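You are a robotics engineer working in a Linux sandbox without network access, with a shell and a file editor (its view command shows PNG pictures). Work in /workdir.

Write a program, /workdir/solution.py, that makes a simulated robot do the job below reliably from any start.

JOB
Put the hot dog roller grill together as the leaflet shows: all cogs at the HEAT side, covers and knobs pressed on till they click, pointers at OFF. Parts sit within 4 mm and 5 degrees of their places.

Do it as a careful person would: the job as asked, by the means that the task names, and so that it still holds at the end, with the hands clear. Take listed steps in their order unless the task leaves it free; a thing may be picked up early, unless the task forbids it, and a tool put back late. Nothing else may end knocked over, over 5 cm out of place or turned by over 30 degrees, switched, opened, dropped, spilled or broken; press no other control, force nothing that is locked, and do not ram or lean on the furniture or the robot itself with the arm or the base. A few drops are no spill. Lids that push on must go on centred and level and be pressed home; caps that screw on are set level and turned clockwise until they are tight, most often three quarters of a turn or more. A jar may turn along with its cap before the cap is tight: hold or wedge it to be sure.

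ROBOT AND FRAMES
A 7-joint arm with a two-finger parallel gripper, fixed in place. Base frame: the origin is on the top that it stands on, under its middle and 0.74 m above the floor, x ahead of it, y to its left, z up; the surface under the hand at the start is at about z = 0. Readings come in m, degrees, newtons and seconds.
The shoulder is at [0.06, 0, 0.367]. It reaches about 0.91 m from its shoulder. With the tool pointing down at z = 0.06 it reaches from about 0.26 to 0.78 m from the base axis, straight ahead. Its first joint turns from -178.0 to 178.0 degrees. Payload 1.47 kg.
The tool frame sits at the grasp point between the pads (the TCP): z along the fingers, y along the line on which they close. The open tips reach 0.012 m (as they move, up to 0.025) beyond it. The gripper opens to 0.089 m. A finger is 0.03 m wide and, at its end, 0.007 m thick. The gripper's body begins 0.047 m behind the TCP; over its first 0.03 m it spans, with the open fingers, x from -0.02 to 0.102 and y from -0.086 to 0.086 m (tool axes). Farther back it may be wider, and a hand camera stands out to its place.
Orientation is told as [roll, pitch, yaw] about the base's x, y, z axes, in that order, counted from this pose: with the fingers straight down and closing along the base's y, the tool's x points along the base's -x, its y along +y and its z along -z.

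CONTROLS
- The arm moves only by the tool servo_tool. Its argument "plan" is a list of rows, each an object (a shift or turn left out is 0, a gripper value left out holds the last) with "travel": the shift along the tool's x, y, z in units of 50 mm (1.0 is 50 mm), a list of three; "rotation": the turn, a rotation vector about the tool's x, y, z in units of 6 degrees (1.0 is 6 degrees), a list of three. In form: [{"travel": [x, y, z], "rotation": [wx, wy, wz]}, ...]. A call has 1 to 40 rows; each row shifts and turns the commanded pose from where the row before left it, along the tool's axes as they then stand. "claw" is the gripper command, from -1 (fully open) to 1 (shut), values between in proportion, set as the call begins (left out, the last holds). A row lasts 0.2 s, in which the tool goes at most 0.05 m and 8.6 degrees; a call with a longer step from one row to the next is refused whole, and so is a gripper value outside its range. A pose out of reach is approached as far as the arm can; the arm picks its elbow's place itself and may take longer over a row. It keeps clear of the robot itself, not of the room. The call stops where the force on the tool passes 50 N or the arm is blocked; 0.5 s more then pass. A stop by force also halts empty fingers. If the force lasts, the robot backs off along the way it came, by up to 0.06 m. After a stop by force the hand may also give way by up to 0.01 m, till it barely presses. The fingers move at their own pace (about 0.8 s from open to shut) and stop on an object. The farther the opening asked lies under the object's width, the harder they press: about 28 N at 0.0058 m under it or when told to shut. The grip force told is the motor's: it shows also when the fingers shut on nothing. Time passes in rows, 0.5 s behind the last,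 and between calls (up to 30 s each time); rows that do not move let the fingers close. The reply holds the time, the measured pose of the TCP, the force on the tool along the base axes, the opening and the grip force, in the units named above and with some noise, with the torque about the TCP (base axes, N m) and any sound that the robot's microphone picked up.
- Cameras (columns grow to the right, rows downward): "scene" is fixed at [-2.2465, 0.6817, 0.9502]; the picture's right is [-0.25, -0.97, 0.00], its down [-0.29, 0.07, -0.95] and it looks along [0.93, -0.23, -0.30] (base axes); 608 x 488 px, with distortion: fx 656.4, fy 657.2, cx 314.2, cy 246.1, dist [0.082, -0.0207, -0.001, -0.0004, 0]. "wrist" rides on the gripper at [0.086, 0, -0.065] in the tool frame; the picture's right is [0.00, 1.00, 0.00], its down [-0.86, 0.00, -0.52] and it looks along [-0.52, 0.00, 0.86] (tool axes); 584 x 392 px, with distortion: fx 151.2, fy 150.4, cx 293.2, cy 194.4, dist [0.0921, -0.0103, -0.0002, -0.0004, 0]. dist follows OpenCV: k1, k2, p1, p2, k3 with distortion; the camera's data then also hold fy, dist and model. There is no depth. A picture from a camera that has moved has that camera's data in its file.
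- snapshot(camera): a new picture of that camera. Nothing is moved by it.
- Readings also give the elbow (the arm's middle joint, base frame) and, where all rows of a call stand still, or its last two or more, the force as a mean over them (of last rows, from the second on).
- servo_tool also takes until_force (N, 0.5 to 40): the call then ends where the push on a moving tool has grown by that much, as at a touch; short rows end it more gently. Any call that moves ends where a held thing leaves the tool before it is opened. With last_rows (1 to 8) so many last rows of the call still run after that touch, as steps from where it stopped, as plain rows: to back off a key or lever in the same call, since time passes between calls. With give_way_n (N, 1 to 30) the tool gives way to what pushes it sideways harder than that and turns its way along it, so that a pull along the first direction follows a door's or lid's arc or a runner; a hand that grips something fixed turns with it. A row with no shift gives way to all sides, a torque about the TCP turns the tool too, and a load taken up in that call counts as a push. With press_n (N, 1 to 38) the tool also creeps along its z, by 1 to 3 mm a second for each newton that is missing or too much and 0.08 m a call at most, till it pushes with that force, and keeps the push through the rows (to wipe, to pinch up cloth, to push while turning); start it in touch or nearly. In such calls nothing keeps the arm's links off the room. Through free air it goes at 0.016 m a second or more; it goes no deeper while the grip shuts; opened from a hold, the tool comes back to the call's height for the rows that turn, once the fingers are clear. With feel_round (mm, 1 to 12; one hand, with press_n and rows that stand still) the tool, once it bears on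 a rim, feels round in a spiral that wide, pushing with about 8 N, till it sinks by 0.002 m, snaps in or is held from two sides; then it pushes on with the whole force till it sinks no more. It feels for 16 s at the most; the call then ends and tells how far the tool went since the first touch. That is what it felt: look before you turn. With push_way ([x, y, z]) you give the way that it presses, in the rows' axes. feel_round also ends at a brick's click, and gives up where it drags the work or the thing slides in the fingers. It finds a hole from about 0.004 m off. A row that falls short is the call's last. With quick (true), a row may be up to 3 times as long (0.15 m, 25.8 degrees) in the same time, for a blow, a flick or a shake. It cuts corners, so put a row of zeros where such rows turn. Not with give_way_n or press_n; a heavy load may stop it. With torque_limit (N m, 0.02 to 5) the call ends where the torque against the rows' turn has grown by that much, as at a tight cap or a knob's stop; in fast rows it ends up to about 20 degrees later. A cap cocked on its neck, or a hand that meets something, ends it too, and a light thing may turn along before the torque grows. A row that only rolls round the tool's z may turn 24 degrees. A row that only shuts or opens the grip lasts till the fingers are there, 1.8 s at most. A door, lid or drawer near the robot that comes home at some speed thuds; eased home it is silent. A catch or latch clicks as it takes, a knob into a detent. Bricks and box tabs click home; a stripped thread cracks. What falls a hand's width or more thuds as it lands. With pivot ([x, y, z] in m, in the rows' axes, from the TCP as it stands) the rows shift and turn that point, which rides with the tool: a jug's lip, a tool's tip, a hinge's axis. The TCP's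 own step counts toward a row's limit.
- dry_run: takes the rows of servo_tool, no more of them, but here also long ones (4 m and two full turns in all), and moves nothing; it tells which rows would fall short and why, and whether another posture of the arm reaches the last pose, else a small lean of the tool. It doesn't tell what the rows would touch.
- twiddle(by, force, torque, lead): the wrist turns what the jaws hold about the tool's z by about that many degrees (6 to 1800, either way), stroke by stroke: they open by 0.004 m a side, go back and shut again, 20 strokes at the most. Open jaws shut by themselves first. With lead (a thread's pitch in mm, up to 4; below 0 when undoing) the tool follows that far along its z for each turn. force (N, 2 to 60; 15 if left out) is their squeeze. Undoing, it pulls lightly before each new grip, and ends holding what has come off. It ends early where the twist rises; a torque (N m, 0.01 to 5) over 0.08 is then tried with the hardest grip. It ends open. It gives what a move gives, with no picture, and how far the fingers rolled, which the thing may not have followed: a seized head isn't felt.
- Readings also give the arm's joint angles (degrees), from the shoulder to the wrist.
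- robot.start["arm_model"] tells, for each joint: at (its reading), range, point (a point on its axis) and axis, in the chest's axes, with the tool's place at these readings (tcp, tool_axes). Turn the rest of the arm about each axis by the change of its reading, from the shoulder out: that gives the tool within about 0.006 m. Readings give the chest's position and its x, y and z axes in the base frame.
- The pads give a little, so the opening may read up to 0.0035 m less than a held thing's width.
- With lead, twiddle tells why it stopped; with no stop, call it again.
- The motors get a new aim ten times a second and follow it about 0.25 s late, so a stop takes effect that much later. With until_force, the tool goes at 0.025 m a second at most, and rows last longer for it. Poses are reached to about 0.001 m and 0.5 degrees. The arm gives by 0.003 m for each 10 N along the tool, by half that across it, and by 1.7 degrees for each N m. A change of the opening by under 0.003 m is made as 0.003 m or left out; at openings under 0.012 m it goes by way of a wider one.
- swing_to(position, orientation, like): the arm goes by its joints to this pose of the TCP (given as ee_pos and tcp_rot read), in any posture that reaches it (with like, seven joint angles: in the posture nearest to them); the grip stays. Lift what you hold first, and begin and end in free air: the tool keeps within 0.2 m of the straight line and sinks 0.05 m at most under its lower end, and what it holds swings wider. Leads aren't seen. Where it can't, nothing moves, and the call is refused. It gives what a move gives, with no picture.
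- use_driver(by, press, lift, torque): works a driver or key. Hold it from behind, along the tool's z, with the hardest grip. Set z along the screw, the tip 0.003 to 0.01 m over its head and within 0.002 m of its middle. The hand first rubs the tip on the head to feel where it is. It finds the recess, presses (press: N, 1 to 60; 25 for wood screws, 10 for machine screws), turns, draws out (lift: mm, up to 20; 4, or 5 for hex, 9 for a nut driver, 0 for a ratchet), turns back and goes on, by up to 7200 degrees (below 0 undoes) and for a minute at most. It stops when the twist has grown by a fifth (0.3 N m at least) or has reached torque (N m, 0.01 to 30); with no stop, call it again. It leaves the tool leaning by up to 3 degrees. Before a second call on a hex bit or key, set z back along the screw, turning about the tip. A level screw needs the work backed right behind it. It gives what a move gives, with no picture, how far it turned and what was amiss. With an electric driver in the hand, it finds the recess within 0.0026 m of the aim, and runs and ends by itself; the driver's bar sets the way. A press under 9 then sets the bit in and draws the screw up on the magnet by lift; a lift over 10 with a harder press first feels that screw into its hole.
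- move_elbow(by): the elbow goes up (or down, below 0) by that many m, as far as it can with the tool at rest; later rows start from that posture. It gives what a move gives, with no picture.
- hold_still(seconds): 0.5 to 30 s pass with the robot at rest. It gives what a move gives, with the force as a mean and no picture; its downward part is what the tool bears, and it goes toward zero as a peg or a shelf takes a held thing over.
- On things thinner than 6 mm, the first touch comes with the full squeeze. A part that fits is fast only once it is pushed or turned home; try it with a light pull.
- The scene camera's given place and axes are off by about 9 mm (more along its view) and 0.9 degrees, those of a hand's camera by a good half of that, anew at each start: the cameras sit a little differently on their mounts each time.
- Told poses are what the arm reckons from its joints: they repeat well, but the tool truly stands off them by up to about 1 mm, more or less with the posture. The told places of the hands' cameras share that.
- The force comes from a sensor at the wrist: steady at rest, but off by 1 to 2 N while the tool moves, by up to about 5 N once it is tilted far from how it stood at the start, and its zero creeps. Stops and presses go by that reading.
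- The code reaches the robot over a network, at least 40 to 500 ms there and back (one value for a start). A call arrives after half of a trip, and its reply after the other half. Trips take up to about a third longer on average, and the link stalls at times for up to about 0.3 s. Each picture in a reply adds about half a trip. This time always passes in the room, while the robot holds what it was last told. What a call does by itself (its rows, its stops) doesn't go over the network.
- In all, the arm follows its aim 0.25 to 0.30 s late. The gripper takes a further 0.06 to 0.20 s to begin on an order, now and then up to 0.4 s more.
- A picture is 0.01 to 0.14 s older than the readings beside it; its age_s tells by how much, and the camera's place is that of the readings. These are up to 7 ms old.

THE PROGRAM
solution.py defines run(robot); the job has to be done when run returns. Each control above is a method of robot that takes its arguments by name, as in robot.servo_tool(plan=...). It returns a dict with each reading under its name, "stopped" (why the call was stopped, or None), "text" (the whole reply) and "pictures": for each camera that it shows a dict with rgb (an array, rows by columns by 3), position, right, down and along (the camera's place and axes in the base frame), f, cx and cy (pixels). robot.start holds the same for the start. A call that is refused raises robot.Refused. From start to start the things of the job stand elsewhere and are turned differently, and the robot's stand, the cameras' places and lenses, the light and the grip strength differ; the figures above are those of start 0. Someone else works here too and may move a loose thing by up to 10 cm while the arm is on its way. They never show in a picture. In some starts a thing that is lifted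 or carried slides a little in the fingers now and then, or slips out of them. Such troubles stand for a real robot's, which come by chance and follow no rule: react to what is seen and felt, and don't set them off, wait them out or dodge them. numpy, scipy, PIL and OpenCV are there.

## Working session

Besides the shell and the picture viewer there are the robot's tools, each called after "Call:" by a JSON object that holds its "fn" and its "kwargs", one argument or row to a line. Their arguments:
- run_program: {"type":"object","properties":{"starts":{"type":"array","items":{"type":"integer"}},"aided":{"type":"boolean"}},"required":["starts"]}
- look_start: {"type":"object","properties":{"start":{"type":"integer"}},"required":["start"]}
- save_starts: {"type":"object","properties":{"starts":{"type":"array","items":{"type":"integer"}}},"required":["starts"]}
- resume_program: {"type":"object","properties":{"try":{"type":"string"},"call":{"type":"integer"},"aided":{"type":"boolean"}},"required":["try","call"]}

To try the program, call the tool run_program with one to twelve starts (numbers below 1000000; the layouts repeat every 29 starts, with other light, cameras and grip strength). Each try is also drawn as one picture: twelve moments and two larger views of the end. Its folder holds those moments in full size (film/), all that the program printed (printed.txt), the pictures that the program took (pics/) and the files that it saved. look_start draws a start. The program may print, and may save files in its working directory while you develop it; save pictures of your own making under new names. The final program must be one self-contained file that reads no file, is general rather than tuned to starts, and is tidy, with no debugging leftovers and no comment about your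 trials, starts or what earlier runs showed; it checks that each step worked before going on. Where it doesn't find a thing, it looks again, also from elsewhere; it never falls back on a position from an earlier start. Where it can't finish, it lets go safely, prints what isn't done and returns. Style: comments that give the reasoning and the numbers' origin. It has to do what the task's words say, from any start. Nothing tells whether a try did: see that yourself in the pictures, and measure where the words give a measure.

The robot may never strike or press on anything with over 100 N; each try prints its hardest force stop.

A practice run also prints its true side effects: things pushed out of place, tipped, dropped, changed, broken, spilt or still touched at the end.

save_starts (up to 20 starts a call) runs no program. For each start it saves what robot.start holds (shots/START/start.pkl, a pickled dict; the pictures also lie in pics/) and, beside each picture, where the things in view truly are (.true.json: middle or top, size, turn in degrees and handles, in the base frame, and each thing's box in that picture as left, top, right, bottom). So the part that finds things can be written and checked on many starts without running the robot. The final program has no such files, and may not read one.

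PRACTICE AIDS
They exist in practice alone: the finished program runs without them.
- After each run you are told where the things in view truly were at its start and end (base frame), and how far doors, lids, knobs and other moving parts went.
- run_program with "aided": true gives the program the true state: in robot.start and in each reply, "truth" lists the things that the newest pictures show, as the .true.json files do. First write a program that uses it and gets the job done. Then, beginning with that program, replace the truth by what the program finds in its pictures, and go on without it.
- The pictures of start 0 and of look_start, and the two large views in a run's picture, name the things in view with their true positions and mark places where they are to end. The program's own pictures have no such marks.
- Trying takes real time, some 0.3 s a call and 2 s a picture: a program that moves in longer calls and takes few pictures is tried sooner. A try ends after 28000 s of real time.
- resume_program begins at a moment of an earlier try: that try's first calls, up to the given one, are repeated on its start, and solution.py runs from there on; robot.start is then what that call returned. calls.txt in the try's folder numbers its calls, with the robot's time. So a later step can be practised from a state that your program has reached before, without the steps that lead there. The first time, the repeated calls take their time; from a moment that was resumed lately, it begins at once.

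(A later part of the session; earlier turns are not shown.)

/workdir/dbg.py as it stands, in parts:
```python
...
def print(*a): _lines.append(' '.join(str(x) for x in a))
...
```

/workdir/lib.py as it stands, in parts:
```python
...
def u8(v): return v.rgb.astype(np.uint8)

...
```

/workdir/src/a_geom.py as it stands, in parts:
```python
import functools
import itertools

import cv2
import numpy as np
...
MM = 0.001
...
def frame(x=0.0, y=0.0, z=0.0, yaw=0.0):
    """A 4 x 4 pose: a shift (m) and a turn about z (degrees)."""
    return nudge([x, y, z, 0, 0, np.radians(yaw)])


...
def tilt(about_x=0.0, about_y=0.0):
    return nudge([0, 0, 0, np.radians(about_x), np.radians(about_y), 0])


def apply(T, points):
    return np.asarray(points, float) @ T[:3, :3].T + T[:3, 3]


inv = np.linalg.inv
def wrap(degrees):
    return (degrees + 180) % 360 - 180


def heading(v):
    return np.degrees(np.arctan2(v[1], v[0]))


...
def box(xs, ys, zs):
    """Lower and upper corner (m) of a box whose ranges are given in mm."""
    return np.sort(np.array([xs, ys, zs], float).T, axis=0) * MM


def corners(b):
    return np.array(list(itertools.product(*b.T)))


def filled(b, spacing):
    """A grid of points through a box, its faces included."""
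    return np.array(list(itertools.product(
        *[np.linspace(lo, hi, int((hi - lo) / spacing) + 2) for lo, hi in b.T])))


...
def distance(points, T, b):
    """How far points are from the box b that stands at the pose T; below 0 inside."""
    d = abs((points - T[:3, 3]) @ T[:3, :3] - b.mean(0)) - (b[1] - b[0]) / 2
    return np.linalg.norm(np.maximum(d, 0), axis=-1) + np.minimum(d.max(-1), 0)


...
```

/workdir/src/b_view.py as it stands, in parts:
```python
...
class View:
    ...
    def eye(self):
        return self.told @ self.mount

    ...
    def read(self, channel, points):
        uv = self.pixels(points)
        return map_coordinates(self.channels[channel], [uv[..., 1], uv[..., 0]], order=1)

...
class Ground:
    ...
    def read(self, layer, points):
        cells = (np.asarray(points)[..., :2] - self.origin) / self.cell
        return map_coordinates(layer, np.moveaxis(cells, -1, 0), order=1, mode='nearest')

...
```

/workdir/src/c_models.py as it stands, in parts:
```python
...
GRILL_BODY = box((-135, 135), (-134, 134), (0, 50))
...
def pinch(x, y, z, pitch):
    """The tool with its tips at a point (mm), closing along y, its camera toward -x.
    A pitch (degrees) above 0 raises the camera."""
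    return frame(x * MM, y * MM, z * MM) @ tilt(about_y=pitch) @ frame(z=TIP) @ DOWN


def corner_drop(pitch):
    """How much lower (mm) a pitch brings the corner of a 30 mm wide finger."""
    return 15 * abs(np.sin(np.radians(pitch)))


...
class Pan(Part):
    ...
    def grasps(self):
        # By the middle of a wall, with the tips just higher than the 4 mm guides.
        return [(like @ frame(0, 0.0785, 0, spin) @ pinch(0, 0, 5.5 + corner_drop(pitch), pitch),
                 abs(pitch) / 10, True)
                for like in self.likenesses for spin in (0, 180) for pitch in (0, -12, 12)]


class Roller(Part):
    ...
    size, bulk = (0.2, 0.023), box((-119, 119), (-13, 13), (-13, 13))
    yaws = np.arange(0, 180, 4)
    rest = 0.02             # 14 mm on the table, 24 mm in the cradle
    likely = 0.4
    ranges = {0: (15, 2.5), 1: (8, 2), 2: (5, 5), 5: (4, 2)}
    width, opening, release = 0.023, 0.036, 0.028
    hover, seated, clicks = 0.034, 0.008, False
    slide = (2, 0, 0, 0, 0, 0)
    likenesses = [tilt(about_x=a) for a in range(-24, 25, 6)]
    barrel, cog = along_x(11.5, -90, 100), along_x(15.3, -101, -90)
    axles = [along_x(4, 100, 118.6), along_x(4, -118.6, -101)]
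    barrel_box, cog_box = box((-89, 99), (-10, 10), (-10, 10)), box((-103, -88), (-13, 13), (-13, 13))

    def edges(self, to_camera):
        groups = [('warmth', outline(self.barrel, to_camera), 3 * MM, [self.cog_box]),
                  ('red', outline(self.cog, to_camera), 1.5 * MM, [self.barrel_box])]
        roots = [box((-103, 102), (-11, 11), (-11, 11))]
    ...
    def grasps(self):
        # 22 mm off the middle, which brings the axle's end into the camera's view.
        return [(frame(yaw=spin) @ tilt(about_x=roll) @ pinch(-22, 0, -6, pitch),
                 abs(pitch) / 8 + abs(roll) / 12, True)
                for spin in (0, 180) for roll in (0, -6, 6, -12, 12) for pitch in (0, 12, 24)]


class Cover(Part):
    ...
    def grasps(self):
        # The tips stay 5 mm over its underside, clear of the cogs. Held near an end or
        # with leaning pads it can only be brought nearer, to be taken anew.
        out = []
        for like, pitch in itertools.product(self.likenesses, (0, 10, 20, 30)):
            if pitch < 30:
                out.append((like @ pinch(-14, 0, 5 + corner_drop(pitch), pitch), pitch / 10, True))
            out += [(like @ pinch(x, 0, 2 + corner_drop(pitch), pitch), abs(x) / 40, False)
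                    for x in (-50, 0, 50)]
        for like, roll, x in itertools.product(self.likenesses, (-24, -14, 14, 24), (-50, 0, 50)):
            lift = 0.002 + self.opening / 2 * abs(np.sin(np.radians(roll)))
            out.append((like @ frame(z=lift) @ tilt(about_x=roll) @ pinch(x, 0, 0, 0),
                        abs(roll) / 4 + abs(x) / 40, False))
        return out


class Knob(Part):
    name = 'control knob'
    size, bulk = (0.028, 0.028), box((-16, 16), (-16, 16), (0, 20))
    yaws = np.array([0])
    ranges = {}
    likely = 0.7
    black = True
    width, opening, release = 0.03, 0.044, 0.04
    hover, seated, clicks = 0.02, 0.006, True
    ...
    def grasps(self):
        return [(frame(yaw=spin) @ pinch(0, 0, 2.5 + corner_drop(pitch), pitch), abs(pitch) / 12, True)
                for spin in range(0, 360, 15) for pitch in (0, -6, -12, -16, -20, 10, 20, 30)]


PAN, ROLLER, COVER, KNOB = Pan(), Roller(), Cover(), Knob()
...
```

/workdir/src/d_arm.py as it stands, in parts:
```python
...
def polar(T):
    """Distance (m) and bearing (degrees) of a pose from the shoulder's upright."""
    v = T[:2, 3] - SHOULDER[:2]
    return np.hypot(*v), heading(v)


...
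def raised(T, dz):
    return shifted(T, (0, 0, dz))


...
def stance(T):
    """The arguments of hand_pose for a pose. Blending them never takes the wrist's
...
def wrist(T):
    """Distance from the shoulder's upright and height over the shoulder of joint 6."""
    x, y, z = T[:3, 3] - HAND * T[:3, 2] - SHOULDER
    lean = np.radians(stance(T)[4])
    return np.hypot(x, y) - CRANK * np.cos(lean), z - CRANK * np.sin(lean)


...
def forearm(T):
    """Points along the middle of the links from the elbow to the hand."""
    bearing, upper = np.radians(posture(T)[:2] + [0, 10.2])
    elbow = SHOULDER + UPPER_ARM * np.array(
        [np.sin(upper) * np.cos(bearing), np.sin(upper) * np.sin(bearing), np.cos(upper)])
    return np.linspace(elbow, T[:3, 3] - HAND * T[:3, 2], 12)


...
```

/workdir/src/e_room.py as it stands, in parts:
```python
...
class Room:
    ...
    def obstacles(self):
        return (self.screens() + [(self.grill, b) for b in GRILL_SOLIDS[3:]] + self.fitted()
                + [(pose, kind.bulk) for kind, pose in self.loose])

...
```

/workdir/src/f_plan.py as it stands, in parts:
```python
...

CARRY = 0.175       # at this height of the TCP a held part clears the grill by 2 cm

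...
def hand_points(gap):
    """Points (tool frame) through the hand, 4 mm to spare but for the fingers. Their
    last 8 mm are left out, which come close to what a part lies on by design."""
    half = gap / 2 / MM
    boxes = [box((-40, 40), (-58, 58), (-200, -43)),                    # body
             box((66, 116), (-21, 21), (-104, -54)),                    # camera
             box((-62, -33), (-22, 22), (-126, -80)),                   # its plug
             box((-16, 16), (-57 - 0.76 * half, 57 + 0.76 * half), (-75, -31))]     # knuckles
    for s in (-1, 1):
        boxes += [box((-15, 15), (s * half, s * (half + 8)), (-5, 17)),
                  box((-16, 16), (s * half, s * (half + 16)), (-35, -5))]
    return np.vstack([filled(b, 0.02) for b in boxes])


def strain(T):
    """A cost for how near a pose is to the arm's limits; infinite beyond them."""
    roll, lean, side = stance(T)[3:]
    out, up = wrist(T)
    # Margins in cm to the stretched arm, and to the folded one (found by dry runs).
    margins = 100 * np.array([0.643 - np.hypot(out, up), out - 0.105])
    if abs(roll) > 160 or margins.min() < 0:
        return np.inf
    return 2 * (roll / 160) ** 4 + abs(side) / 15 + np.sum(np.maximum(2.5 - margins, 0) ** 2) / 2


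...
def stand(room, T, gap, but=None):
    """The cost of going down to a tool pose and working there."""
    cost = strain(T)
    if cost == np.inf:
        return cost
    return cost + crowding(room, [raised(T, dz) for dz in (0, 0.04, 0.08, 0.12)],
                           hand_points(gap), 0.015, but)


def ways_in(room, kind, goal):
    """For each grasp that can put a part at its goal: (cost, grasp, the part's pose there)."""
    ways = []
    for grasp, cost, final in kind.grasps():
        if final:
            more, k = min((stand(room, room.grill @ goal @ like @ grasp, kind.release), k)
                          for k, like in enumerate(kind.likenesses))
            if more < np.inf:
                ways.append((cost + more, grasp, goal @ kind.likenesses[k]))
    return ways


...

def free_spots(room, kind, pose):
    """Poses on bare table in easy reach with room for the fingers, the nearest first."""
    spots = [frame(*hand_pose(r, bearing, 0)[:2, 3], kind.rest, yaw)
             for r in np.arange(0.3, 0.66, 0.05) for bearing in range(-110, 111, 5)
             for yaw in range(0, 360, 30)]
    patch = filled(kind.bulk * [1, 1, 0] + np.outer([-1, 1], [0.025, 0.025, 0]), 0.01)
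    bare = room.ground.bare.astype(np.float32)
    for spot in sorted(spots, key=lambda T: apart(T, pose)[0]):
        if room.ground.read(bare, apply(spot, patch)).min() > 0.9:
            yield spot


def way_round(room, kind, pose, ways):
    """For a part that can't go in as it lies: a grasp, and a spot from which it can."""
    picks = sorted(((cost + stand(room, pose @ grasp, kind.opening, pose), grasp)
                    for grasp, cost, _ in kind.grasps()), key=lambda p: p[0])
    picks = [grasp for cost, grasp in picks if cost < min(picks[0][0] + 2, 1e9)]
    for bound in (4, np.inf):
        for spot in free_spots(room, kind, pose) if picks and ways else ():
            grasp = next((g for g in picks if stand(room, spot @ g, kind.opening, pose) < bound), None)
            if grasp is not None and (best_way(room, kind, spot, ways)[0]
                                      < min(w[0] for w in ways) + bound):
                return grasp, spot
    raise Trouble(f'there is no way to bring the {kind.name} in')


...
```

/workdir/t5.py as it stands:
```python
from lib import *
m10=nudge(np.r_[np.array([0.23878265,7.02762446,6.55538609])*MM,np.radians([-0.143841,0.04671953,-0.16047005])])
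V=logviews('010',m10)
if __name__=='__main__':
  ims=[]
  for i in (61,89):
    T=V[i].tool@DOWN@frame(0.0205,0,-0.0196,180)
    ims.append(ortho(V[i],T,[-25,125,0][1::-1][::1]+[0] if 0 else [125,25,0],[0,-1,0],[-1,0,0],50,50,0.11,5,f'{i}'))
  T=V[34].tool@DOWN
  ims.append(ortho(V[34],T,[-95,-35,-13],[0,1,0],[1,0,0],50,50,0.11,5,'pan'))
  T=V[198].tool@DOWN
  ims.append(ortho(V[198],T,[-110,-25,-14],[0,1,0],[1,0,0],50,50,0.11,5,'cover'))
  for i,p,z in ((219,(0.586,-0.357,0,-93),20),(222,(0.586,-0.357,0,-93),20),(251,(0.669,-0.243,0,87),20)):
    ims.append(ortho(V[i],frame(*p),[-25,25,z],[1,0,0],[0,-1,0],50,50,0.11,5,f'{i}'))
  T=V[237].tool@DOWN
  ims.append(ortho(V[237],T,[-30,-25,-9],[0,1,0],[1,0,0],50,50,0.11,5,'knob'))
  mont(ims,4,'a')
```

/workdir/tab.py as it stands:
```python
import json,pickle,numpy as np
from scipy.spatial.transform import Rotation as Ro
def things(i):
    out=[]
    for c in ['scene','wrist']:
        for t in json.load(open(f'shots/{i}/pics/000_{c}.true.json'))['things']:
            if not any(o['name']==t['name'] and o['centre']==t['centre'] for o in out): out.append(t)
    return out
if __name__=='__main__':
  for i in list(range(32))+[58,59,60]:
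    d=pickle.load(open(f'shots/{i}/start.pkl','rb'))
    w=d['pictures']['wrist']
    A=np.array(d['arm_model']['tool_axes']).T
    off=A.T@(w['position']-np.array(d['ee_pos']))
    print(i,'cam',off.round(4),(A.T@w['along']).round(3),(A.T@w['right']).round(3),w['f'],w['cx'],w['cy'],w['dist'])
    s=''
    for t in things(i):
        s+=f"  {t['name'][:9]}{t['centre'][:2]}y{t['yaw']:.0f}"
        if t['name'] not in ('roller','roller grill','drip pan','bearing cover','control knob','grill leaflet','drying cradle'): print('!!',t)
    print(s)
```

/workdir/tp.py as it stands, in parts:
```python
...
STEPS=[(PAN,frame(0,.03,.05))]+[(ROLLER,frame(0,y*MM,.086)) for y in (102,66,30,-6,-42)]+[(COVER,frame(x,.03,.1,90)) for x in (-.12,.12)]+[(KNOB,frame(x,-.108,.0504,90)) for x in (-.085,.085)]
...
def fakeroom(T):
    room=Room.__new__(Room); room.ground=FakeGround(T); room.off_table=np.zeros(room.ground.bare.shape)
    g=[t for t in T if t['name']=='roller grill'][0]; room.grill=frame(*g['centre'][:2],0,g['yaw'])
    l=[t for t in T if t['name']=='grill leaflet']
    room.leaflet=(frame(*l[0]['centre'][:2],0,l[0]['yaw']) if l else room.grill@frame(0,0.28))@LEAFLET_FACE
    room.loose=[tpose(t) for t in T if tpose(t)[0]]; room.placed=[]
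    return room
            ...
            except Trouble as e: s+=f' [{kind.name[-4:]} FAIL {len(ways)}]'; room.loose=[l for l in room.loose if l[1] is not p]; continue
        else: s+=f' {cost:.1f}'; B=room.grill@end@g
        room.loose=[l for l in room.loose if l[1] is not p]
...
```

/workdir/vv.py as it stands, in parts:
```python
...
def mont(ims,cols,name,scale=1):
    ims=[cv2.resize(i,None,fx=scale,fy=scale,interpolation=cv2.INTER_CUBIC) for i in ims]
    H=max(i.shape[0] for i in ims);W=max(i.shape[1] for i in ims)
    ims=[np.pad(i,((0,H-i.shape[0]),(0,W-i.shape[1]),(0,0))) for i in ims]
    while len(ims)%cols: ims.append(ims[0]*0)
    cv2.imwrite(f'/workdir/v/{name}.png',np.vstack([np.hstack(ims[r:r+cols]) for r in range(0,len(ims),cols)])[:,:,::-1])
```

```bash
cd /workdir && cat > tw.py <<'E'
from tp import *
def why(room,T,gap,but=None):
    s=stance(T); out,up=wrist(T); r=f'r{s[0]:.3f} roll{s[3]:.0f} lean{s[4]:.0f} side{s[5]:.0f} out{out:.3f} d{np.hypot(out,up):.3f}'
    moved=np.vstack([apply(raised(T,dz),hand_points(gap)) for dz in (0,.04,.08,.12)]); n=len(hand_points(gap))
    for j,(O,b) in enumerate(room.obstacles()):
        if O is but: continue
        d=distance(moved,O,b)
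        if d.min()<0.004: r+=f' ob{j}:{d.min()*1000:.0f}@{(hand_points(gap)[d.argmin()%n]*1000).round()}'
    f=distance(forearm(T),room.leaflet,LEAFLET_BOX).min()-0.055
    if f<0.01: r+=f' fore{f*1000:.0f}'
    return r
if __name__=='__main__':
  for i in (4,6,9,12,26):
    room=fakeroom(things(i)); room.loose=[]; room.placed=STEPS[:8]
    for kind,goal in STEPS[8:]:
        if ways_in(room,kind,goal): continue
        P=room.grill@goal; print(i,'shaft',P[:2,3].round(3),polar(P),'y_g vs radial',wrap(heading(room.grill[:,1])-polar(P)[1]))
        c=sorted([(-(min(wrist(P@g)[0],0.112))+0.0001*c,k) for k,(g,c,_) in enumerate(kind.grasps()) if abs(stance(P@g)[3])<160])
        for _,k in c[:9]: print('    ',why(room,P@kind.grasps()[k][0],kind.release))
  for i in (22,28):
    room=fakeroom(things(i))
    for k,p in room.loose:
        if k is ROLLER and all(stand(room,p@g,k.opening,p)==np.inf for g,_,_ in k.grasps()):
            print(i,p[:3,3]); 
            for g,c,_ in k.grasps():
                if c<1.6: print('    ',why(room,p@g,k.opening,p))
E
python3 tw.py
```

```text
4 shaft [0.169 0.038] (np.float64(0.11534999896983338), np.float64(19.095630102194793)) y_g vs radial -24.095630102194804
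     r0.122 roll23 lean-15 side6 out0.113 d0.117 ob2:1@[116.  21. -54.] ob14:2@[116. -21. -54.] ob18:-5@[ 40.  39. -43.]
     r0.122 roll9 lean-16 side2 out0.117 d0.120 ob2:-2@[ 16.  36. -20.] ob14:2@[116.  -7. -54.] ob18:-6@[ 16.  36. -35.]
     r0.122 roll-6 lean-16 side-2 out0.117 d0.120 ob2:-2@[16. 36. -5.] ob9:2@[  0.  54. -31.] ob14:2@[116.  21. -54.] ob15:2@[116. -21. -54.] ob18:-6@[ 16.  54. -31.]
     r0.122 roll-20 lean-15 side-5 out0.114 d0.117 ob2:0@[  0.  36. -20.] ob15:2@[116.  -7. -54.] ob16:2@[116. -21. -54.] ob18:-6@[ 16.  72. -31.]
     r0.123 roll-158 lean-18 side8 out0.132 d0.135 ob2:4@[-16. -36. -20.] ob5:-40@[116. -21. -54.] ob18:-8@[-40. -39. -43.]
     r0.122 roll146 lean-17 side-11 out0.126 d0.129 ob3:4@[16. 36. -5.] ob5:-20@[116.  21. -54.] ob18:0@[ 16. -72. -31.]
     r0.121 roll132 lean-13 side-15 out0.114 d0.120 ob2:3@[ 16. -36.  -5.] ob3:1@[16. 36. -5.] ob5:-15@[ 40.  58. -43.]
     r0.122 roll37 lean-16 side12 out0.123 d0.128 ob2:-7@[116.  -7. -54.] ob9:4@[ 40.  19. -43.] ob14:-6@[116. -21. -54.] ob15:3@[ 99.  -7. -54.] ob18:-8@[ 40.  19. -43.]
     r0.123 roll22 lean-18 side8 out0.132 d0.135 ob2:-4@[116.  21. -54.] ob14:-6@[116. -21. -54.] ob18:-8@[ 40.  39. -43.]
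6 shaft [0.17  0.096] (np.float64(0.14594080581638352), np.float64(41.26035435581839)) y_g vs radial -35.26035435581838
     r0.150 roll156 lean-9 side-4 out0.115 d0.119 ob3:-0@[16. 36. -5.] ob5:-15@[116.  21. -54.] ob17:-0@[-40. -39. -43.]
     r0.150 roll34 lean-10 side7 out0.120 d0.124 ob17:-2@[ 40. -39. -43.]
     r0.151 roll20 lean-11 side4 out0.125 d0.129 ob17:-7@[116.  -7. -54.]
     r0.151 roll5 lean-12 side1 out0.128 d0.131 ob17:-3@[ 99.  21. -54.]
     r0.151 roll-9 lean-12 side-2 out0.128 d0.131 ob3:3@[-16. -36.  -5.] ob17:-2@[ 40.   0. -43.]
     r0.151 roll-24 lean-11 side-5 out0.124 d0.128 ob3:-0@[-16. -36.  -5.] ob17:-2@[ 40.  19. -43.]
     r0.150 roll-38 lean-9 side-7 out0.118 d0.122 ob1:2@[ 16.  36. -20.] ob3:-0@[-16. -36.  -5.] ob17:-2@[ 40.  39. -43.]
     r0.149 roll63 lean-7 side14 out0.115 d0.121 ob1:-2@[ 16. -36.  -5.] ob5:3@[-40.  58. -43.] ob7:2@[  0. -54. -31.] ob14:2@[116. -21. -54.] ob15:2@[116.   7. -54.] ob17:-6@[ 16. -54. -31.]
     r0.150 roll48 lean-11 side12 out0.128 d0.132 ob1:-2@[ 16. -36. -20.] ob14:2@[116. -21. -54.] ob17:-6@[ 16. -36. -35.]
9 shaft [ 0.158 -0.04 ] (np.float64(0.10584894897919395), np.float64(-22.203478532057403)) y_g vs radial 22.20347853205743
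     r0.114 roll159 lean-19 side-7 out0.123 d0.127 ob1:4@[-16.  20. -20.] ob5:-46@[116.  21. -54.] ob17:-8@[-40.  39. -43.]
     r0.113 roll145 lean-16 side-11 out0.116 d0.120 ob5:-30@[ 99.  21. -71.] ob7:4@[-40.  19. -43.] ob17:-8@[-40.  19. -43.]
     r0.113 roll35 lean-16 side12 out0.115 d0.120 ob3:-8@[-16.  36.  -5.] ob5:-8@[-40.  58. -43.] ob15:3@[116. -21. -54.] ob16:-6@[116.   7. -54.] ob17:0@[-16. -72. -31.]
     r0.114 roll21 lean-19 side7 out0.123 d0.126 ob1:1@[  0. -36.  -5.] ob3:-4@[-16.  36.  -5.] ob5:-4@[-40.  39. -43.] ob15:-6@[116.  -7. -54.] ob16:-1@[ 99.  21. -54.] ob17:-5@[  0. -72. -31.]
     r0.114 roll7 lean-20 side3 out0.127 d0.130 ob1:-2@[ 16. -36.  -5.] ob3:1@[-15.  28.  17.] ob5:2@[-40.  39. -43.] ob7:2@[  0. -54. -31.] ob14:-3@[116. -21. -54.] ob15:-6@[116.  21. -54.] ob17:-5@[  0. -54. -31.]
     r0.114 roll-7 lean-20 side-2 out0.127 d0.130 ob1:-5@[ 16. -36. -20.] ob14:-6@[116. -21. -54.] ob15:-1@[ 99.  21. -54.] ob17:-8@[ 40. -58. -43.]
     r0.114 roll-21 lean-19 side-7 out0.123 d0.127 ob1:-4@[116. -21. -54.] ob14:-6@[116. -21. -54.] ob17:-8@[ 40. -39. -43.]
     r0.113 roll-35 lean-16 side-11 out0.116 d0.120 ob1:-7@[116.  -7. -54.] ob7:4@[ 40. -19. -43.] ob14:-6@[116.  21. -54.] ob15:3@[ 99.   7. -54.] ob17:-8@[ 40. -19. -43.]
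     r0.113 roll-145 lean-16 side12 out0.115 d0.120 ob3:-8@[ 16. -36.  -5.] ob5:-26@[116. -21. -54.] ob17:0@[ 16.  54. -31.]
12 shaft [0.171 0.034] (np.float64(0.1156140306547449), np.float64(17.049514657436653)) y_g vs radial -18.049514657436646
     r0.122 roll17 lean-15 side5 out0.115 d0.118 ob2:1@[116.  21. -54.] ob14:2@[116. -21. -54.] ob18:-5@[ 40.  39. -43.]
     r0.122 roll3 lean-16 side1 out0.117 d0.121 ob2:-2@[ 16.  36. -20.] ob14:2@[116.  -7. -54.] ob18:-6@[ 16.  36. -35.]
     r0.122 roll-11 lean-16 side-3 out0.116 d0.120 ob2:-2@[16. 36. -5.] ob9:2@[  0.  54. -31.] ob14:2@[116.  21. -54.] ob15:2@[116. -21. -54.] ob18:-6@[ 16.  54. -31.]
     r0.122 roll-25 lean-14 side-7 out0.112 d0.116 ob2:0@[  0.  36. -20.] ob5:-3@[-40. -58. -43.] ob15:2@[116.  -7. -54.] ob16:2@[116. -21. -54.] ob18:-6@[ 16.  72. -31.]
     r0.123 roll155 lean-18 side-8 out0.131 d0.134 ob2:1@[  0. -36.  -5.] ob5:-28@[116.  21. -54.] ob18:-5@[  0. -72. -31.]
     r0.122 roll141 lean-15 side-13 out0.122 d0.126 ob5:-15@[116.  21. -54.] ob18:0@[ 16. -72. -31.]
     r0.121 roll45 lean-14 side14 out0.117 d0.122 ob2:-2@[ 99. -21. -54.] ob5:3@[-40.  58. -43.] ob9:3@[ 40.   0. -43.] ob18:-8@[ 40.   0. -43.]
     r0.123 roll31 lean-17 side10 out0.128 d0.131 ob2:-7@[116.  -7. -54.] ob9:4@[ 40.  19. -43.] ob14:-6@[116. -21. -54.] ob15:3@[ 99.  -7. -54.] ob18:-8@[ 40.  19. -43.]
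     r0.124 roll17 lean-19 side6 out0.134 d0.137 ob2:-4@[116.  21. -54.] ob14:-6@[116. -21. -54.] ob18:-8@[ 40.  39. -43.]
26 shaft [ 0.16  -0.117] (np.float64(0.15353531252001565), np.float64(-49.503186497050514)) y_g vs radial 55.50318649705051
     r0.156 roll-132 lean-7 side7 out0.112 d0.117 ob3:-10@[  0. -36.  -5.]
     r0.157 roll-146 lean-8 side6 out0.119 d0.123 ob3:-10@[ 16. -36.  -5.] ob5:3@[116. -21. -54.]
     r0.157 roll155 lean-9 side-4 out0.122 d0.126 ob1:-2@[-16.  36. -20.] ob5:-8@[116.  21. -54.] ob7:-1@[-16.  54. -31.] ob17:-8@[-16.  54. -31.]
     r0.157 roll141 lean-8 side-6 out0.117 d0.121 ob1:2@[-16.  36. -20.] ob17:-4@[-16.  54. -31.]
     r0.157 roll48 lean-8 side9 out0.120 d0.125 ob3:-10@[ 0. 36. -5.]
     r0.158 roll33 lean-10 side7 out0.128 d0.132 ob3:-10@[-16.  36.  -5.]
     r0.158 roll19 lean-11 side4 out0.133 d0.137 ob1:2@[-16. -36.  -5.] ob3:-10@[-16.  36.  -5.] ob17:-2@[-16. -72. -31.]
     r0.159 roll4 lean-12 side1 out0.136 d0.139 ob3:-3@[-16.  36.  -5.] ob17:-5@[  0. -72. -31.]
     r0.159 roll-10 lean-12 side-2 out0.135 d0.138 ob1:2@[  0. -36. -20.] ob3:1@[-15.  28.   6.] ob7:2@[  0. -54. -31.] ob17:-7@[ 16. -72. -31.]
22 [0.322 0.013 0.024]
     r0.284 roll3 lean0 side0 out0.208 d0.222 ob1:-14@[-40.  58. -43.]
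     r0.279 roll3 lean12 side-1 out0.153 d0.182 ob1:-15@[ -8.  58. -43.]
     r0.284 roll2 lean0 side6 out0.208 d0.223 ob1:-16@[ 16.  53. -31.]
     r0.284 roll3 lean-0 side-6 out0.211 d0.225 ob1:-10@[-16.  71. -31.]
     r0.284 roll2 lean0 side12 out0.211 d0.227 ob0:3@[16. 34. -5.] ob1:-13@[-16.  53. -31.]
     r0.285 roll3 lean-1 side-12 out0.216 d0.231 ob1:-12@[-16.  71. -31.] ob15:3@[-16. -34.  -5.]
     r0.240 roll-177 lean0 side0 out0.164 d0.181 ob1:-14@[-40. -58. -43.]
     r0.246 roll-177 lean-12 side1 out0.222 d0.232 ob1:-16@[-40. -58. -43.]
     r0.240 roll-176 lean-0 side-6 out0.167 d0.185 ob1:-12@[ 16. -71. -31.]
     r0.240 roll-177 lean0 side6 out0.164 d0.182 ob1:-16@[-16. -53. -46.]
     r0.241 roll-176 lean-1 side-12 out0.174 d0.192 ob1:-12@[-16. -71. -31.] ob15:3@[-16.  34.  -5.]
     r0.240 roll-178 lean0 side12 out0.168 d0.187 ob1:-15@[ 16. -53. -31.]
28 [ 0.273 -0.076  0.024]
     r0.247 roll-19 lean0 side0 out0.171 d0.187 ob1:-15@[ 16.  71. -31.]
     r0.242 roll-19 lean11 side4 out0.120 d0.155 ob1:-14@[ 16.  71. -31.]
     r0.248 roll-19 lean-2 side6 out0.181 d0.196 ob1:-14@[-40.  58. -43.]
     r0.246 roll-18 lean2 side-6 out0.163 d0.182 ob1:-14@[-16.  71. -31.]
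     r0.248 roll-20 lean-4 side11 out0.194 d0.209 ob1:-16@[ 40.  58. -43.]
     r0.246 roll-18 lean4 side-11 out0.159 d0.182 ob1:-8@[-16.  71. -31.] ob15:3@[-16. -34.  -5.]
     r0.206 roll157 lean0 side0 out0.130 d0.151 ob1:-13@[-16. -71. -31.] ob3:2@[116.  21. -54.] ob7:3@[ 40. -58. -63.]
     r0.211 roll158 lean-11 side-5 out0.184 d0.196 ob1:-14@[-16. -71. -46.]
     r0.205 roll158 lean2 side-6 out0.121 d0.146 ob1:-15@[ 16. -71. -31.] ob3:2@[116.  21. -54.]
     r0.206 roll157 lean-2 side6 out0.142 d0.161 ob1:-15@[ 24. -58. -43.] ob3:2@[116.  21. -54.] ob7:2@[ 40. -58. -63.]
     r0.204 roll158 lean4 side-11 out0.115 d0.146 ob1:-9@[ 16. -71. -31.] ob3:1@[116.  21. -54.] ob15:3@[-16.  34.  -5.]
     r0.207 roll156 lean-5 side11 out0.157 d0.175 ob1:-16@[ 16. -53. -46.] ob3:2@[116.  21. -54.]
```

```bash
cd /workdir && cat > tw2.py <<'E'
from tp import *
for i in range(29):
    T=things(i)
    if not any(t['name']=='roller grill' for t in T): continue
    room=fakeroom(T); s=''
    for k in (ROLLER,COVER,KNOB):
        L=[inv(room.grill)@p for kk,p in room.loose if kk is k]
        if not L: continue
        d=[distance(apply(p,[0,0,0])*[1,1,0]+[0,0,.05],np.eye(4),GRILL_BODY) for p in L]; p=L[np.argmin(d)]
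        if min(d)<0.085: s+=f'  {k.name} {(p[:3,3]*1000).round()} yaw {heading(p[:,0]):.0f}'
    print(i,s)
E
python3 tw2.py; cat > t8.py <<'E'
from t5 import *
mont([u8(V[i]) for i in (51,54,58,162,165,169)],3,'a',1)
E
python3 t8.py
```

```text
0   roller [-206.   53.   24.] yaw -105
1 
2 
3 
4 
5 
6   roller [-194.   37.   24.] yaw -94
7 
8 
9   roller [-197.  -11.   24.] yaw -101
10   roller [-204.    8.   24.] yaw -105
11   roller [-216.   -9.   24.] yaw -100
12   roller [-207.  -31.   24.] yaw -81
13   roller [-185. -114.   24.] yaw -79
14 
15 
16 
17   roller [-185. -104.   24.] yaw -89
18 
19   roller [-204.  -79.   24.] yaw -83
20 
21 
22   roller [-178.   16.   24.] yaw -92
23   roller [-214.  -10.   24.] yaw -98
24   roller [ -25. -208.   24.] yaw 11
25 
26 
27 
28   roller [-186.   -8.   24.] yaw -88
```

View /workdir/v/a.png

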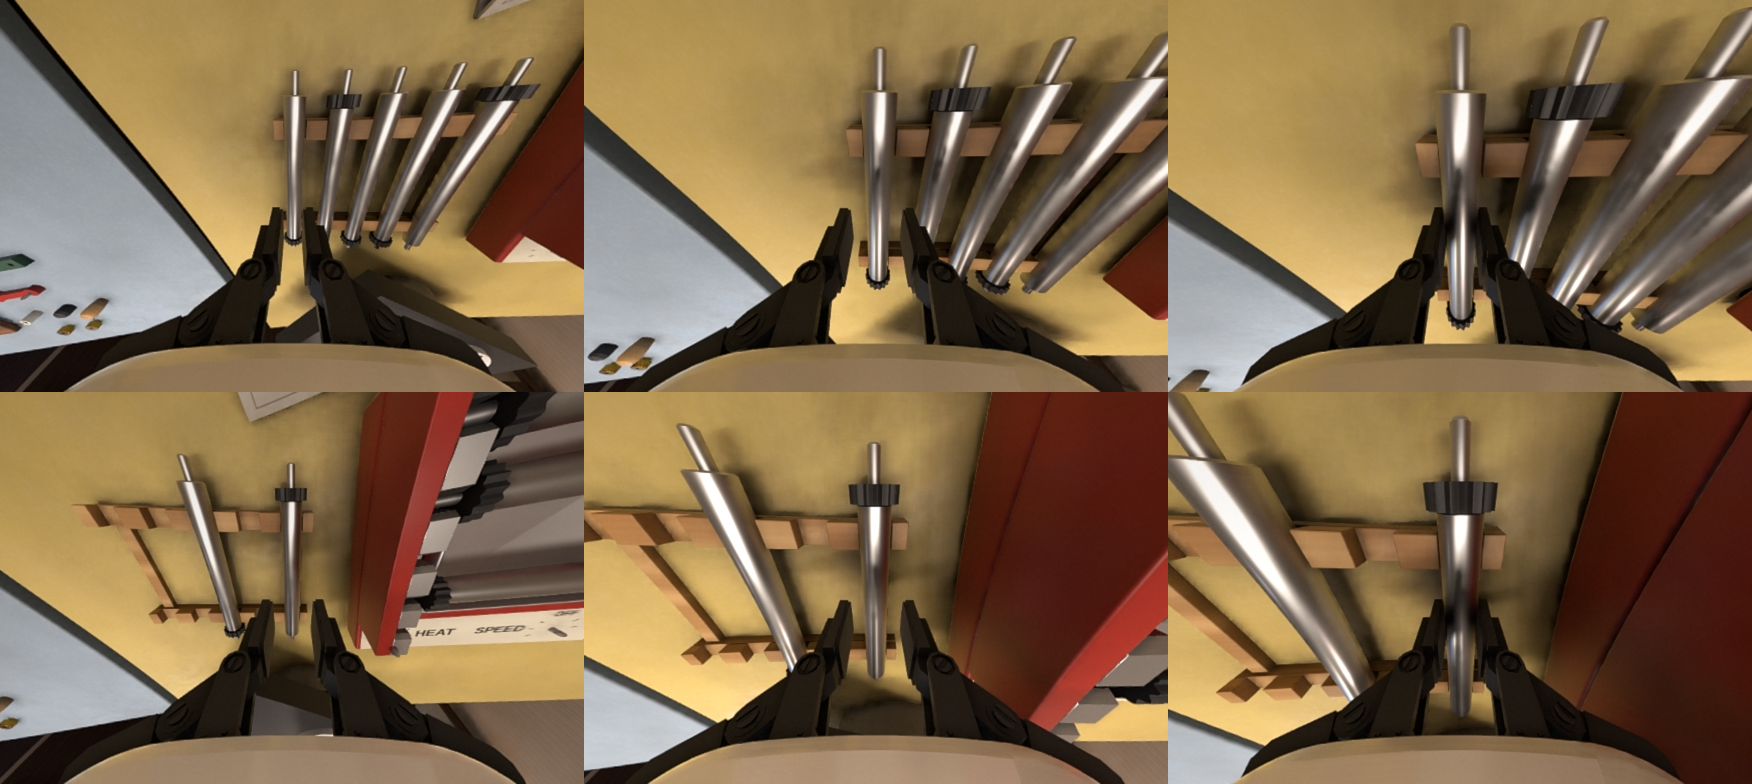

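```bash
cd /workdir && python3 - <<'E'
def sub(f,a,b):
    s=open(f).read(); assert a in s,(f,a); open(f,'w').write(s.replace(a,b,1))
f='src/c_models.py'
sub(f,'''        return [(like @ frame(0, 0.0785, 0, spin) @ pinch(0, 0, 5.5 + corner_drop(pitch), pitch),
                 abs(pitch) / 10, True)
                for like in self.likenesses for spin in (0, 180) for pitch in (0, -12, 12)]''','''        return [(frame(0, 0.0785, 0, spin) @ pinch(0, 0, 5.5 + corner_drop(pitch), pitch), 0, True)
                for spin in (0, 180) for pitch in (0, -12, 12)]''')
sub(f,'range(-24, 25, 6)','range(-35, 36, 5)')
sub(f,'''        return [(frame(yaw=spin) @ tilt(about_x=roll) @ pinch(-22, 0, -6, pitch),
                 abs(pitch) / 8 + abs(roll) / 12, True)
                for spin in (0, 180) for roll in (0, -6, 6, -12, 12) for pitch in (0, 12, 24)]''','''        return [(frame(yaw=spin) @ pinch(-22, 0, -depth, pitch), 7 - depth, True)
                for spin in (0, 180) for pitch in (0, -10, 12, 24) for depth in (7, 4)]''')
s=open(f).read(); i=s.index("        out = []\n        for like, pitch"); j=s.index("class Knob")
s=s[:i]+'''        out = [(pinch(-14, 0, 5 + corner_drop(pitch), pitch), 0, True) for pitch in (0, -10, 10, 20)]
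        for x, pitch, roll in itertools.product((-55, 0, 55), (0, 15, 30), (0, -14, 14, -24, 24)):
            lift = 2 + corner_drop(pitch) + 29 * abs(np.sin(np.radians(roll)))
            out.append((frame(z=lift * MM) @ tilt(about_x=roll) @ pinch(x, 0, 0, pitch),
                        abs(roll) / 4 + abs(x) / 40, False))
        return out


'''+s[j:]
open(f,'w').write(s)
sub(f,'''        return [(frame(yaw=spin) @ pinch(0, 0, 2.5 + corner_drop(pitch), pitch), abs(pitch) / 12, True)
                for spin in range(0, 360, 15) for pitch in (0, -6, -12, -16, -20, 10, 20, 30)]''','''        return [(frame(yaw=spin) @ pinch(0, 0, max(z, 2.5 + corner_drop(pitch)), pitch), z / 4, True)
                for spin in range(0, 360, 10) for pitch in (0, -5, -10, -14, -17, -20, 10, 20, 30)
                for z in (0, 11)]''')
f='src/f_plan.py'
sub(f,'''    boxes = [box((-40, 40), (-58, 58), (-200, -43)),                    # body
             box((66, 116), (-21, 21), (-104, -54)),                    # camera
             box((-62, -33), (-22, 22), (-126, -80)),                   # its plug
''','''    camera = apply(frame(0.086, 0, -0.065) @ tilt(about_y=-31),
                   filled(box((-21, 21), (-21, 21), (-27, 4)), 0.02))
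    boxes = [box((-24, 24), (-58, 58), (-77, -43)),                     # body
             box((-40, 40), (-58, 58), (-200, -73)),
             box((-62, 85), (-22, 22), (-126, -76)),                    # the camera's bracket
''')
sub(f,"np.vstack([filled(b, 0.02) for b in boxes])","np.vstack([camera] + [filled(b, 0.02) for b in boxes])")
sub(f,"abs(side) / 15 +","np.hypot(lean, 1.5 * side) / 10 +")
sub(f,'''    cost = strain(T)
    if cost == np.inf:
        return cost
''','''    cost = strain(T)
    tips = apply(T, corners(box((-15, 15), (-7 - gap / 2 / MM, 7 + gap / 2 / MM), (25, 25))))
    if cost == np.inf or tips[:, 2].min() < 0.0015:
        return np.inf
''')
s=open(f).read(); i=s.index("def ways_in"); j=s.index("def free_spots")
s=s[:i]+'''def easiest(room, kind, pose, grasp, gap, but=None):
    """The cost of a grasp on a part at a pose, and the likeness of the part that suits it best."""
    return min(((stand(room, pose @ like @ grasp, gap, but), like) for like in kind.likenesses),
               key=first)


def ways_in(room, kind, goal):
    """For each grasp that can put a part at its goal: (cost, grasp, its pose on the grill)."""
    ways = []
    for grasp, cost, final in kind.grasps():
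        if final:
            more, like = easiest(room, kind, room.grill @ goal, grasp, kind.release)
            if more < np.inf:
                ways.append((cost + more, grasp, goal @ like))
    return sorted(ways, key=first)


def best_way(room, kind, pose, ways):
    """The cheapest of some ways for a part that lies at a pose, with the pick's cost added."""
    best = (np.inf, None, None)
    for cost, grasp, end in ways:
        if cost < best[0]:
            more, like = easiest(room, kind, pose, grasp, kind.opening, pose)
            best = min(best, (cost + more, like @ grasp, end @ inv(like)), key=first)
    return best


'''+s[j:]
i=s.index("    picks = sorted(("); j=s.index("    for bound")
s=s[:i]+'''    picks = sorted(((cost + stand(room, pose @ like @ grasp, kind.opening, pose), like @ grasp)
                    for grasp, cost, _ in kind.grasps() for like in kind.likenesses), key=first)
    picks = [grasp for cost, grasp in picks if cost < min(picks[0][0] + 2, 1e9)]
'''+s[j:]
s=s.replace("min(w[0] for w in ways) + bound","ways[0][0] + bound").replace("for bound in (4, np.inf)","for bound in (6, np.inf)")
s=s.replace("CARRY = 0.175 ","first = operator.itemgetter(0)\nCARRY = 0.175 ")
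open(f,'w').write(s)
sub('src/a_geom.py','import itertools\n','import itertools\nimport operator\n')
s=open('tp.py').read()
s=s.replace("room.grill@frame(0,0.28))","room.grill@(frame(0,0.28) if g['yaw']>-130 else frame(yaw=90)@frame(0,0.28)))").replace("s+=f' {cost:.1f}'","s+=f' {cost:.1f}'+(f'<{stance(p@g)[4]:.0f},{stance(p@g)[5]:.0f};{stance(room.grill@end@g)[4]:.0f},{stance(room.grill@end@g)[5]:.0f},z{g[2,3]*1000:.0f}>' if cost>9 else '')")
open('tp.py','w').write(s)
E
export OMP_NUM_THREADS=1; (python3 tp.py $(seq 0 14) > /tmp/a.txt 2>&1 & python3 tp.py $(seq 15 28) > /tmp/b.txt 2>&1; wait); cat /tmp/a.txt /tmp/b.txt
```

```text
0: 0.0 0.7 4.9 4.8 4.4 7.5 1.3 [over PARK [  0.74   9.75 -11.4 ] 0.60] 0.4 1.0 23s
1: 0.0 0.6 5.1 4.5 4.4 5.8 0.1 0.1 8.2 5.0 15s
2: 0.1 0.6 5.0 4.3 4.8 4.5 0.2 1.9 0.5 6.1 15s
3: 0.0 0.6 4.9 4.3 4.6 4.7 0.1 6.0 4.0 4.6 15s
4: 0.1 0.9 4.4 4.5 4.9 3.7 0.1(r0.36z0.17) 0.1 0.4 21.3<15,-26;-19,-23,z32> 13s
5: 0.1 0.8 4.5 4.5 4.4 4.0 0.1(r0.36z0.17) 0.1 8.8 0.4 12s
6: 0.2 0.8 4.8 4.5 4.3 8.0 0.1(r0.36z0.17) 0.2 10.4<7,-7;-10,3,z36> 6.9 16s
7: 0.0 0.6 4.9 4.4 4.7 4.7 0.1 [over PARK [ 0.78 23.53  4.73] 0.65](BLOCKED) 0.7 2.6 15s
8: 0.1 0.6 4.8 4.3 4.7 4.2 0.1 0.1 5.4 [knob none 326] 12s
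9: 0.1 0.7 4.8 4.8 4.1 8.5(r0.28z0.17) 0.1 0.1 [knob FAIL 0] 1.7 16s
10: 0.0 0.5 5.0 4.8 4.5 7.8 0.1 [over PARK [  0.77  16.09 -12.55] 0.65] 0.5 1.0 16s
11: 0.1 1.8 4.8 5.0 4.7 5.5 0.6 0.3 0.4 0.4 19s
12: 0.1 1.0 4.9 4.7 4.8 4.8 0.1(r0.36z0.17) 0.2 0.4 [knob none 5] 17s
13: 0.1 1.1 4.9 4.8 4.6 4.9 0.1 0.1 0.4 7.7 19s
14: 0.2(r0.36z0.17) 0.8 4.6 4.8 5.0 4.3 0.2 0.2 0.4 [knob none 269] 19s
15: 0.2 0.8 4.7 4.6 5.2 4.4 0.2(r0.36z0.17) 0.2 1.1 0.7 21s
16: 0.3(r0.36z0.17) 0.9 4.4 4.8 4.5 4.2 0.4 0.3 0.4 [knob none 89] 15s
17: 0.1 0.9 4.8 4.6 4.4 5.9(r0.36z0.17) 0.1 0.1 0.7 6.3 15s
18: 0.1 0.8 4.4 4.4 4.9 3.7 0.2(r0.36z0.17) 0.2 0.4 2.0 15s
19: 0.1 1.0 4.7 5.0 4.5 5.4 0.1 0.1 0.4 9.0<-4,-9;-6,8,z30> 15s
20: 0.0 0.6 4.9 4.4 4.6 4.7 0.1 1.1 5.0 1.0 14s
21: 0.0 0.6 5.0 4.6 4.7 5.1 0.1 [over PARK [ 0.75 14.96 -1.15] 0.65] 0.6 [knob none 339] 14s
22: 0.1 0.1(r0.36z0.17) 5.0 4.7 4.2 9.6<-3,-35;-0,-0,z15> 0.1 2.9 5.1 1.1 15s
23: 0.1 0.7 5.0 4.6 4.1 5.7 0.1 [over PARK [ 0.74 11.5   9.63] 0.65] 0.4 1.3 16s
24: 0.0 0.7 5.0 4.5 5.6 4.8 0.1 7.1 0.4 0.8 14s
25: 0.0 0.8 4.9 4.6 4.6 4.4 0.1 [over PARK [ 0.76 20.39  0.81] 0.65] 3.4 8.9 15s
26: 0.0 0.6 4.8 4.3 4.9 4.3 0.1 0.2 10.7<10,-2;-6,-8,z30> 9.7<14,15;18,-9,z31> 18s
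27: 0.0 0.7 5.0 4.5 4.6 4.1 0.3 0.1 8.5 1.9 17s
28: 0.0 0.7 5.0 4.6 4.6 9.1<9,-29;0,0,z16> 1.0 [over PARK [ 0.71 13.01 -7.46] 0.55] 0.8 7.8 22s
```

```bash
cd /workdir && cat > tw3.py <<'E'
from tw import *
for i,j in ((9,8),(4,9),(12,9),(6,8),(26,8)):
    room=fakeroom(things(i)); room.loose=[]; room.placed=STEPS[:8]
    kind,goal=STEPS[j]; P=room.grill@goal; print(i,'shaft',P[:2,3].round(3),'y_g vs radial',wrap(heading(room.grill[:,1])-polar(P)[1]).round(), [(round(c,1),stance(room.grill@e@g)[3:].round()) for c,g,e in ways_in(room,kind,goal)[:4]])
    if i in (9,4,12):
      for spin in (170,180,190):
        for pitch in (-14,-17,-20):
            print('   ',spin,pitch,why(room,P@frame(yaw=spin)@pinch(0,0,11,pitch),0.036))
E
python3 tw3.py; grep -h -i "dry\|short" runs/00[78]*/printed.txt | cut -c1-220 | head -30
```

```text
9 shaft [ 0.158 -0.04 ] y_g vs radial 22.0 []
    170 -14 r0.112 roll-12 lean-14 side-3 out0.097 d0.100 ob1:2@[ 16. -34. -20.] ob5:-6@[-62.  22. -76.] ob17:-3@[ 16. -53. -31.]
    170 -17 r0.113 roll-11 lean-17 side-3 out0.112 d0.114 ob1:0@[ 16. -34. -20.] ob5:-0@[-62.  22. -76.] ob17:-3@[ 16. -35. -31.]
    170 -20 r0.114 roll-11 lean-20 side-4 out0.126 d0.129 ob1:-2@[ 16. -34. -20.] ob7:3@[ 16. -35. -31.] ob14:1@[102. -21. -51.] ob15:1@[102.  21. -51.] ob17:-6@[ 16. -35. -31.]
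    180 -14 r0.111 roll-21 lean-13 side-5 out0.095 d0.098 ob5:-3@[-62. -22. -76.] ob17:-1@[102. -21. -51.]
    180 -17 r0.113 roll-21 lean-16 side-6 out0.109 d0.112 ob5:3@[-62. -22. -76.] ob17:-1@[ 90. -21. -58.]
    180 -20 r0.114 roll-21 lean-19 side-7 out0.123 d0.126 ob1:-2@[102. -21. -51.] ob14:3@[102. -21. -51.] ob17:-2@[ 16. -34. -35.]
    190 -14 r0.111 roll-31 lean-12 side-7 out0.091 d0.095 ob5:-6@[-62. -22. -76.] ob17:-6@[102. -21. -51.]
    190 -17 r0.112 roll-30 lean-15 side-9 out0.105 d0.108 ob5:-0@[-62. -22. -76.] ob17:-4@[102. -21. -51.]
    190 -20 r0.113 roll-30 lean-17 side-10 out0.119 d0.122 ob1:-2@[102. -21. -51.] ob14:1@[102.  21. -51.] ob15:4@[102.  -7. -51.] ob17:-7@[110.  -7. -64.]
4 shaft [0.169 0.038] y_g vs radial -24.0 [(np.float64(17.1), array([129., -19., -23.])), (np.float64(17.6), array([138., -22., -20.])), (np.float64(18.9), array([129., -19., -23.])), (np.float64(19.2), array([138., -22., -20.]))]
    170 -14 r0.120 roll32 lean-12 side8 out0.099 d0.103 ob5:4@[-62.  22. -76.] ob18:-6@[102.   7. -51.]
    170 -17 r0.121 roll32 lean-14 side9 out0.113 d0.116 ob18:-4@[102.   7. -51.]
    170 -20 r0.123 roll32 lean-17 side11 out0.127 d0.130 ob2:-2@[102.   7. -51.] ob14:1@[102. -21. -51.] ob15:4@[102.   7. -51.] ob18:-7@[110.   7. -64.]
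    180 -14 r0.121 roll23 lean-13 side5 out0.103 d0.106 ob18:-1@[102.  21. -51.]
    180 -17 r0.122 roll23 lean-16 side7 out0.118 d0.120 ob18:-1@[110.  21. -64.]
    180 -20 r0.123 roll22 lean-18 side8 out0.132 d0.134 ob2:-2@[102.  21. -51.] ob14:3@[102. -21. -51.] ob18:-2@[ 16.  34. -35.]
    190 -14 r0.121 roll13 lean-14 side3 out0.106 d0.109 ob2:2@[ 16.  34. -20.] ob18:-3@[ 16.  53. -31.]
    190 -17 r0.122 roll13 lean-17 side4 out0.121 d0.123 ob2:0@[ 16.  34. -20.] ob18:-3@[ 16.  35. -31.]
    190 -20 r0.124 roll13 lean-19 side5 out0.135 d0.137 ob2:-2@[ 16.  34. -20.] ob9:3@[ 16.  35. -31.] ob14:1@[102.  21. -51.] ob15:1@[102. -21. -51.] ob18:-6@[ 16.  35. -31.]
12 shaft [0.171 0.034] y_g vs radial -18.0 [(np.float64(16.9), array([ 55., -12.,  16.])), (np.float64(18.5), array([133., -20., -22.])), (np.float64(20.0), array([133., -20., -22.])), (np.float64(23.2), array([142., -24., -19.]))]
    170 -14 r0.121 roll27 lean-13 side6 out0.102 d0.105 ob18:-6@[102.   7. -51.]
    170 -17 r0.122 roll26 lean-15 side8 out0.116 d0.119 ob18:-4@[102.   7. -51.]
    170 -20 r0.123 roll26 lean-18 side9 out0.130 d0.133 ob2:-2@[102.   7. -51.] ob14:1@[102. -21. -51.] ob15:4@[102.   7. -51.] ob18:-7@[110.   7. -64.]
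    180 -14 r0.121 roll17 lean-13 side4 out0.105 d0.108 ob18:-1@[102.  21. -51.]
    180 -17 r0.123 roll17 lean-16 side5 out0.120 d0.122 ob18:-1@[110.  21. -64.]
    180 -20 r0.124 roll17 lean-19 side6 out0.134 d0.137 ob2:-2@[102.  21. -51.] ob14:3@[102. -21. -51.] ob18:-2@[ 16.  34. -35.]
    190 -14 r0.122 roll8 lean-14 side2 out0.107 d0.110 ob2:2@[ 16.  34. -20.] ob18:-3@[ 16.  53. -31.]
    190 -17 r0.123 roll8 lean-17 side2 out0.122 d0.124 ob2:0@[ 16.  34. -20.] ob18:-3@[ 16.  35. -31.]
    190 -20 r0.124 roll7 lean-20 side3 out0.137 d0.139 ob2:-2@[ 16.  34. -20.] ob9:3@[ 16.  35. -31.] ob14:1@[102.  21. -51.] ob15:1@[102. -21. -51.] ob18:-6@[ 16.  35. -31.]
6 shaft [0.17  0.096] y_g vs radial -35.0 [(np.float64(7.0), array([ -5., -10.,  -1.])), (np.float64(7.3), array([ -5., -14.,  -1.])), (np.float64(8.1), array([ 15., -10.,   3.])), (np.float64(8.2), array([ -5., -14.,  -1.]))]
26 shaft [ 0.16  -0.117] y_g vs radial 56.0 [(np.float64(9.7), array([126.,  -6.,  -8.])), (np.float64(10.0), array([126.,  -6.,  -8.])), (np.float64(11.2), array([-54.,  -6.,  -8.])), (np.float64(12.3), array([117.,  -9., -18.]))]
180 0.09 0 short by 0.106 m and 0.0 degrees; no clear posture reaches the last pose from here)
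180 0.09 8 short by 0.085 m and 2.0 degrees; no clear posture reaches the last pose from here)
180 0.09 16 short by 0.028 m and 2.0 degrees; no clear posture reaches the last pose from here)
180 0.105 0 short by 0.086 m and 1.0 degrees; no clear posture reaches the last pose from here; it does with the tool turned by [0.0, 15.0, 0.0] degrees about the base axes)
180 0.105 8 short by 0.064 m and 2.0 degrees; no clear posture reaches the last pose from here; it does with the tool turned by [-11.0, 11.0, 1.0] degrees about the base axes)
180 0.12 0 short by 0.073 m and 0.0 degrees; no clear posture reaches the last pose from here; it does with the tool turned by [-11.0, 11.0, 0.0] degrees about the base axes)
180 0.12 8 short by 0.037 m and 1.0 degrees; another posture of the arm reaches the last pose)
180 0.14 0 short by 0.057 m and 0.0 degrees; another posture of the arm reaches the last pose)
180 0.16 0 short by 0.017 m and 0.0 degrees; another posture of the arm reaches the last pose)
135 0.09 0 short by 0.106 m and 18.0 degrees; no clear posture reaches the last pose from here)
135 0.09 8 short by 0.078 m and 14.0 degrees; no clear posture reaches the last pose from here)
135 0.09 16 short by 0.044 m and 8.0 degrees; no clear posture reaches the last pose from here)
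135 0.105 0 short by 0.086 m and 15.0 degrees; no clear posture reaches the last pose from here)
135 0.105 8 short by 0.064 m and 12.0 degrees; no clear posture reaches the last pose from here)
135 0.105 16 short by 0.027 m and 5.0 degrees; no clear posture reaches the last pose from here)
135 0.12 0 short by 0.072 m and 13.0 degrees; no clear posture reaches the last pose from here)
135 0.12 8 short by 0.041 m and 8.0 degrees; no clear posture reaches the last pose from here; it does with the tool turned by [-21.0, 21.0, 3.0] degrees about the base axes)
135 0.12 16 short by 0.009 m and 2.0 degrees; no clear posture reaches the last pose from here; it does with the tool turned by [-20.0, 21.0, 6.0] degrees about the base axes)
135 0.14 0 short by 0.056 m and 11.0 degrees; another posture of the arm reaches the last pose)
135 0.16 0 short by 0.017 m and 3.0 degrees; another posture of the arm reaches the last pose)
90 0.09 0 short by 0.102 m and 35.0 degrees; no clear posture reaches the last pose from here)
90 0.09 8 short by 0.081 m and 28.0 degrees; no clear posture reaches the last pose from here)
90 0.09 16 short by 0.063 m and 22.0 degrees; no clear posture reaches the last pose from here)
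90 0.105 0 short by 0.086 m and 30.0 degrees; no clear posture reaches the last pose from here)
90 0.105 8 short by 0.062 m and 21.0 degrees; no clear posture reaches the last pose from here)
90 0.105 16 short by 0.046 m and 16.0 degrees; no clear posture reaches the last pose from here)
90 0.12 0 short by 0.072 m and 27.0 degrees; no clear posture reaches the last pose from here)
90 0.12 8 short by 0.037 m and 13.0 degrees; no clear posture reaches the last pose from here)
90 0.12 16 short by 0.035 m and 13.0 degrees; no clear posture reaches the last pose from here)
90 0.14 0 short by 0.055 m and 21.0 degrees; no clear posture reaches the last pose from here; it does with the tool turned by [-21.0, 21.0, 0.0] degrees about the base axes)
```

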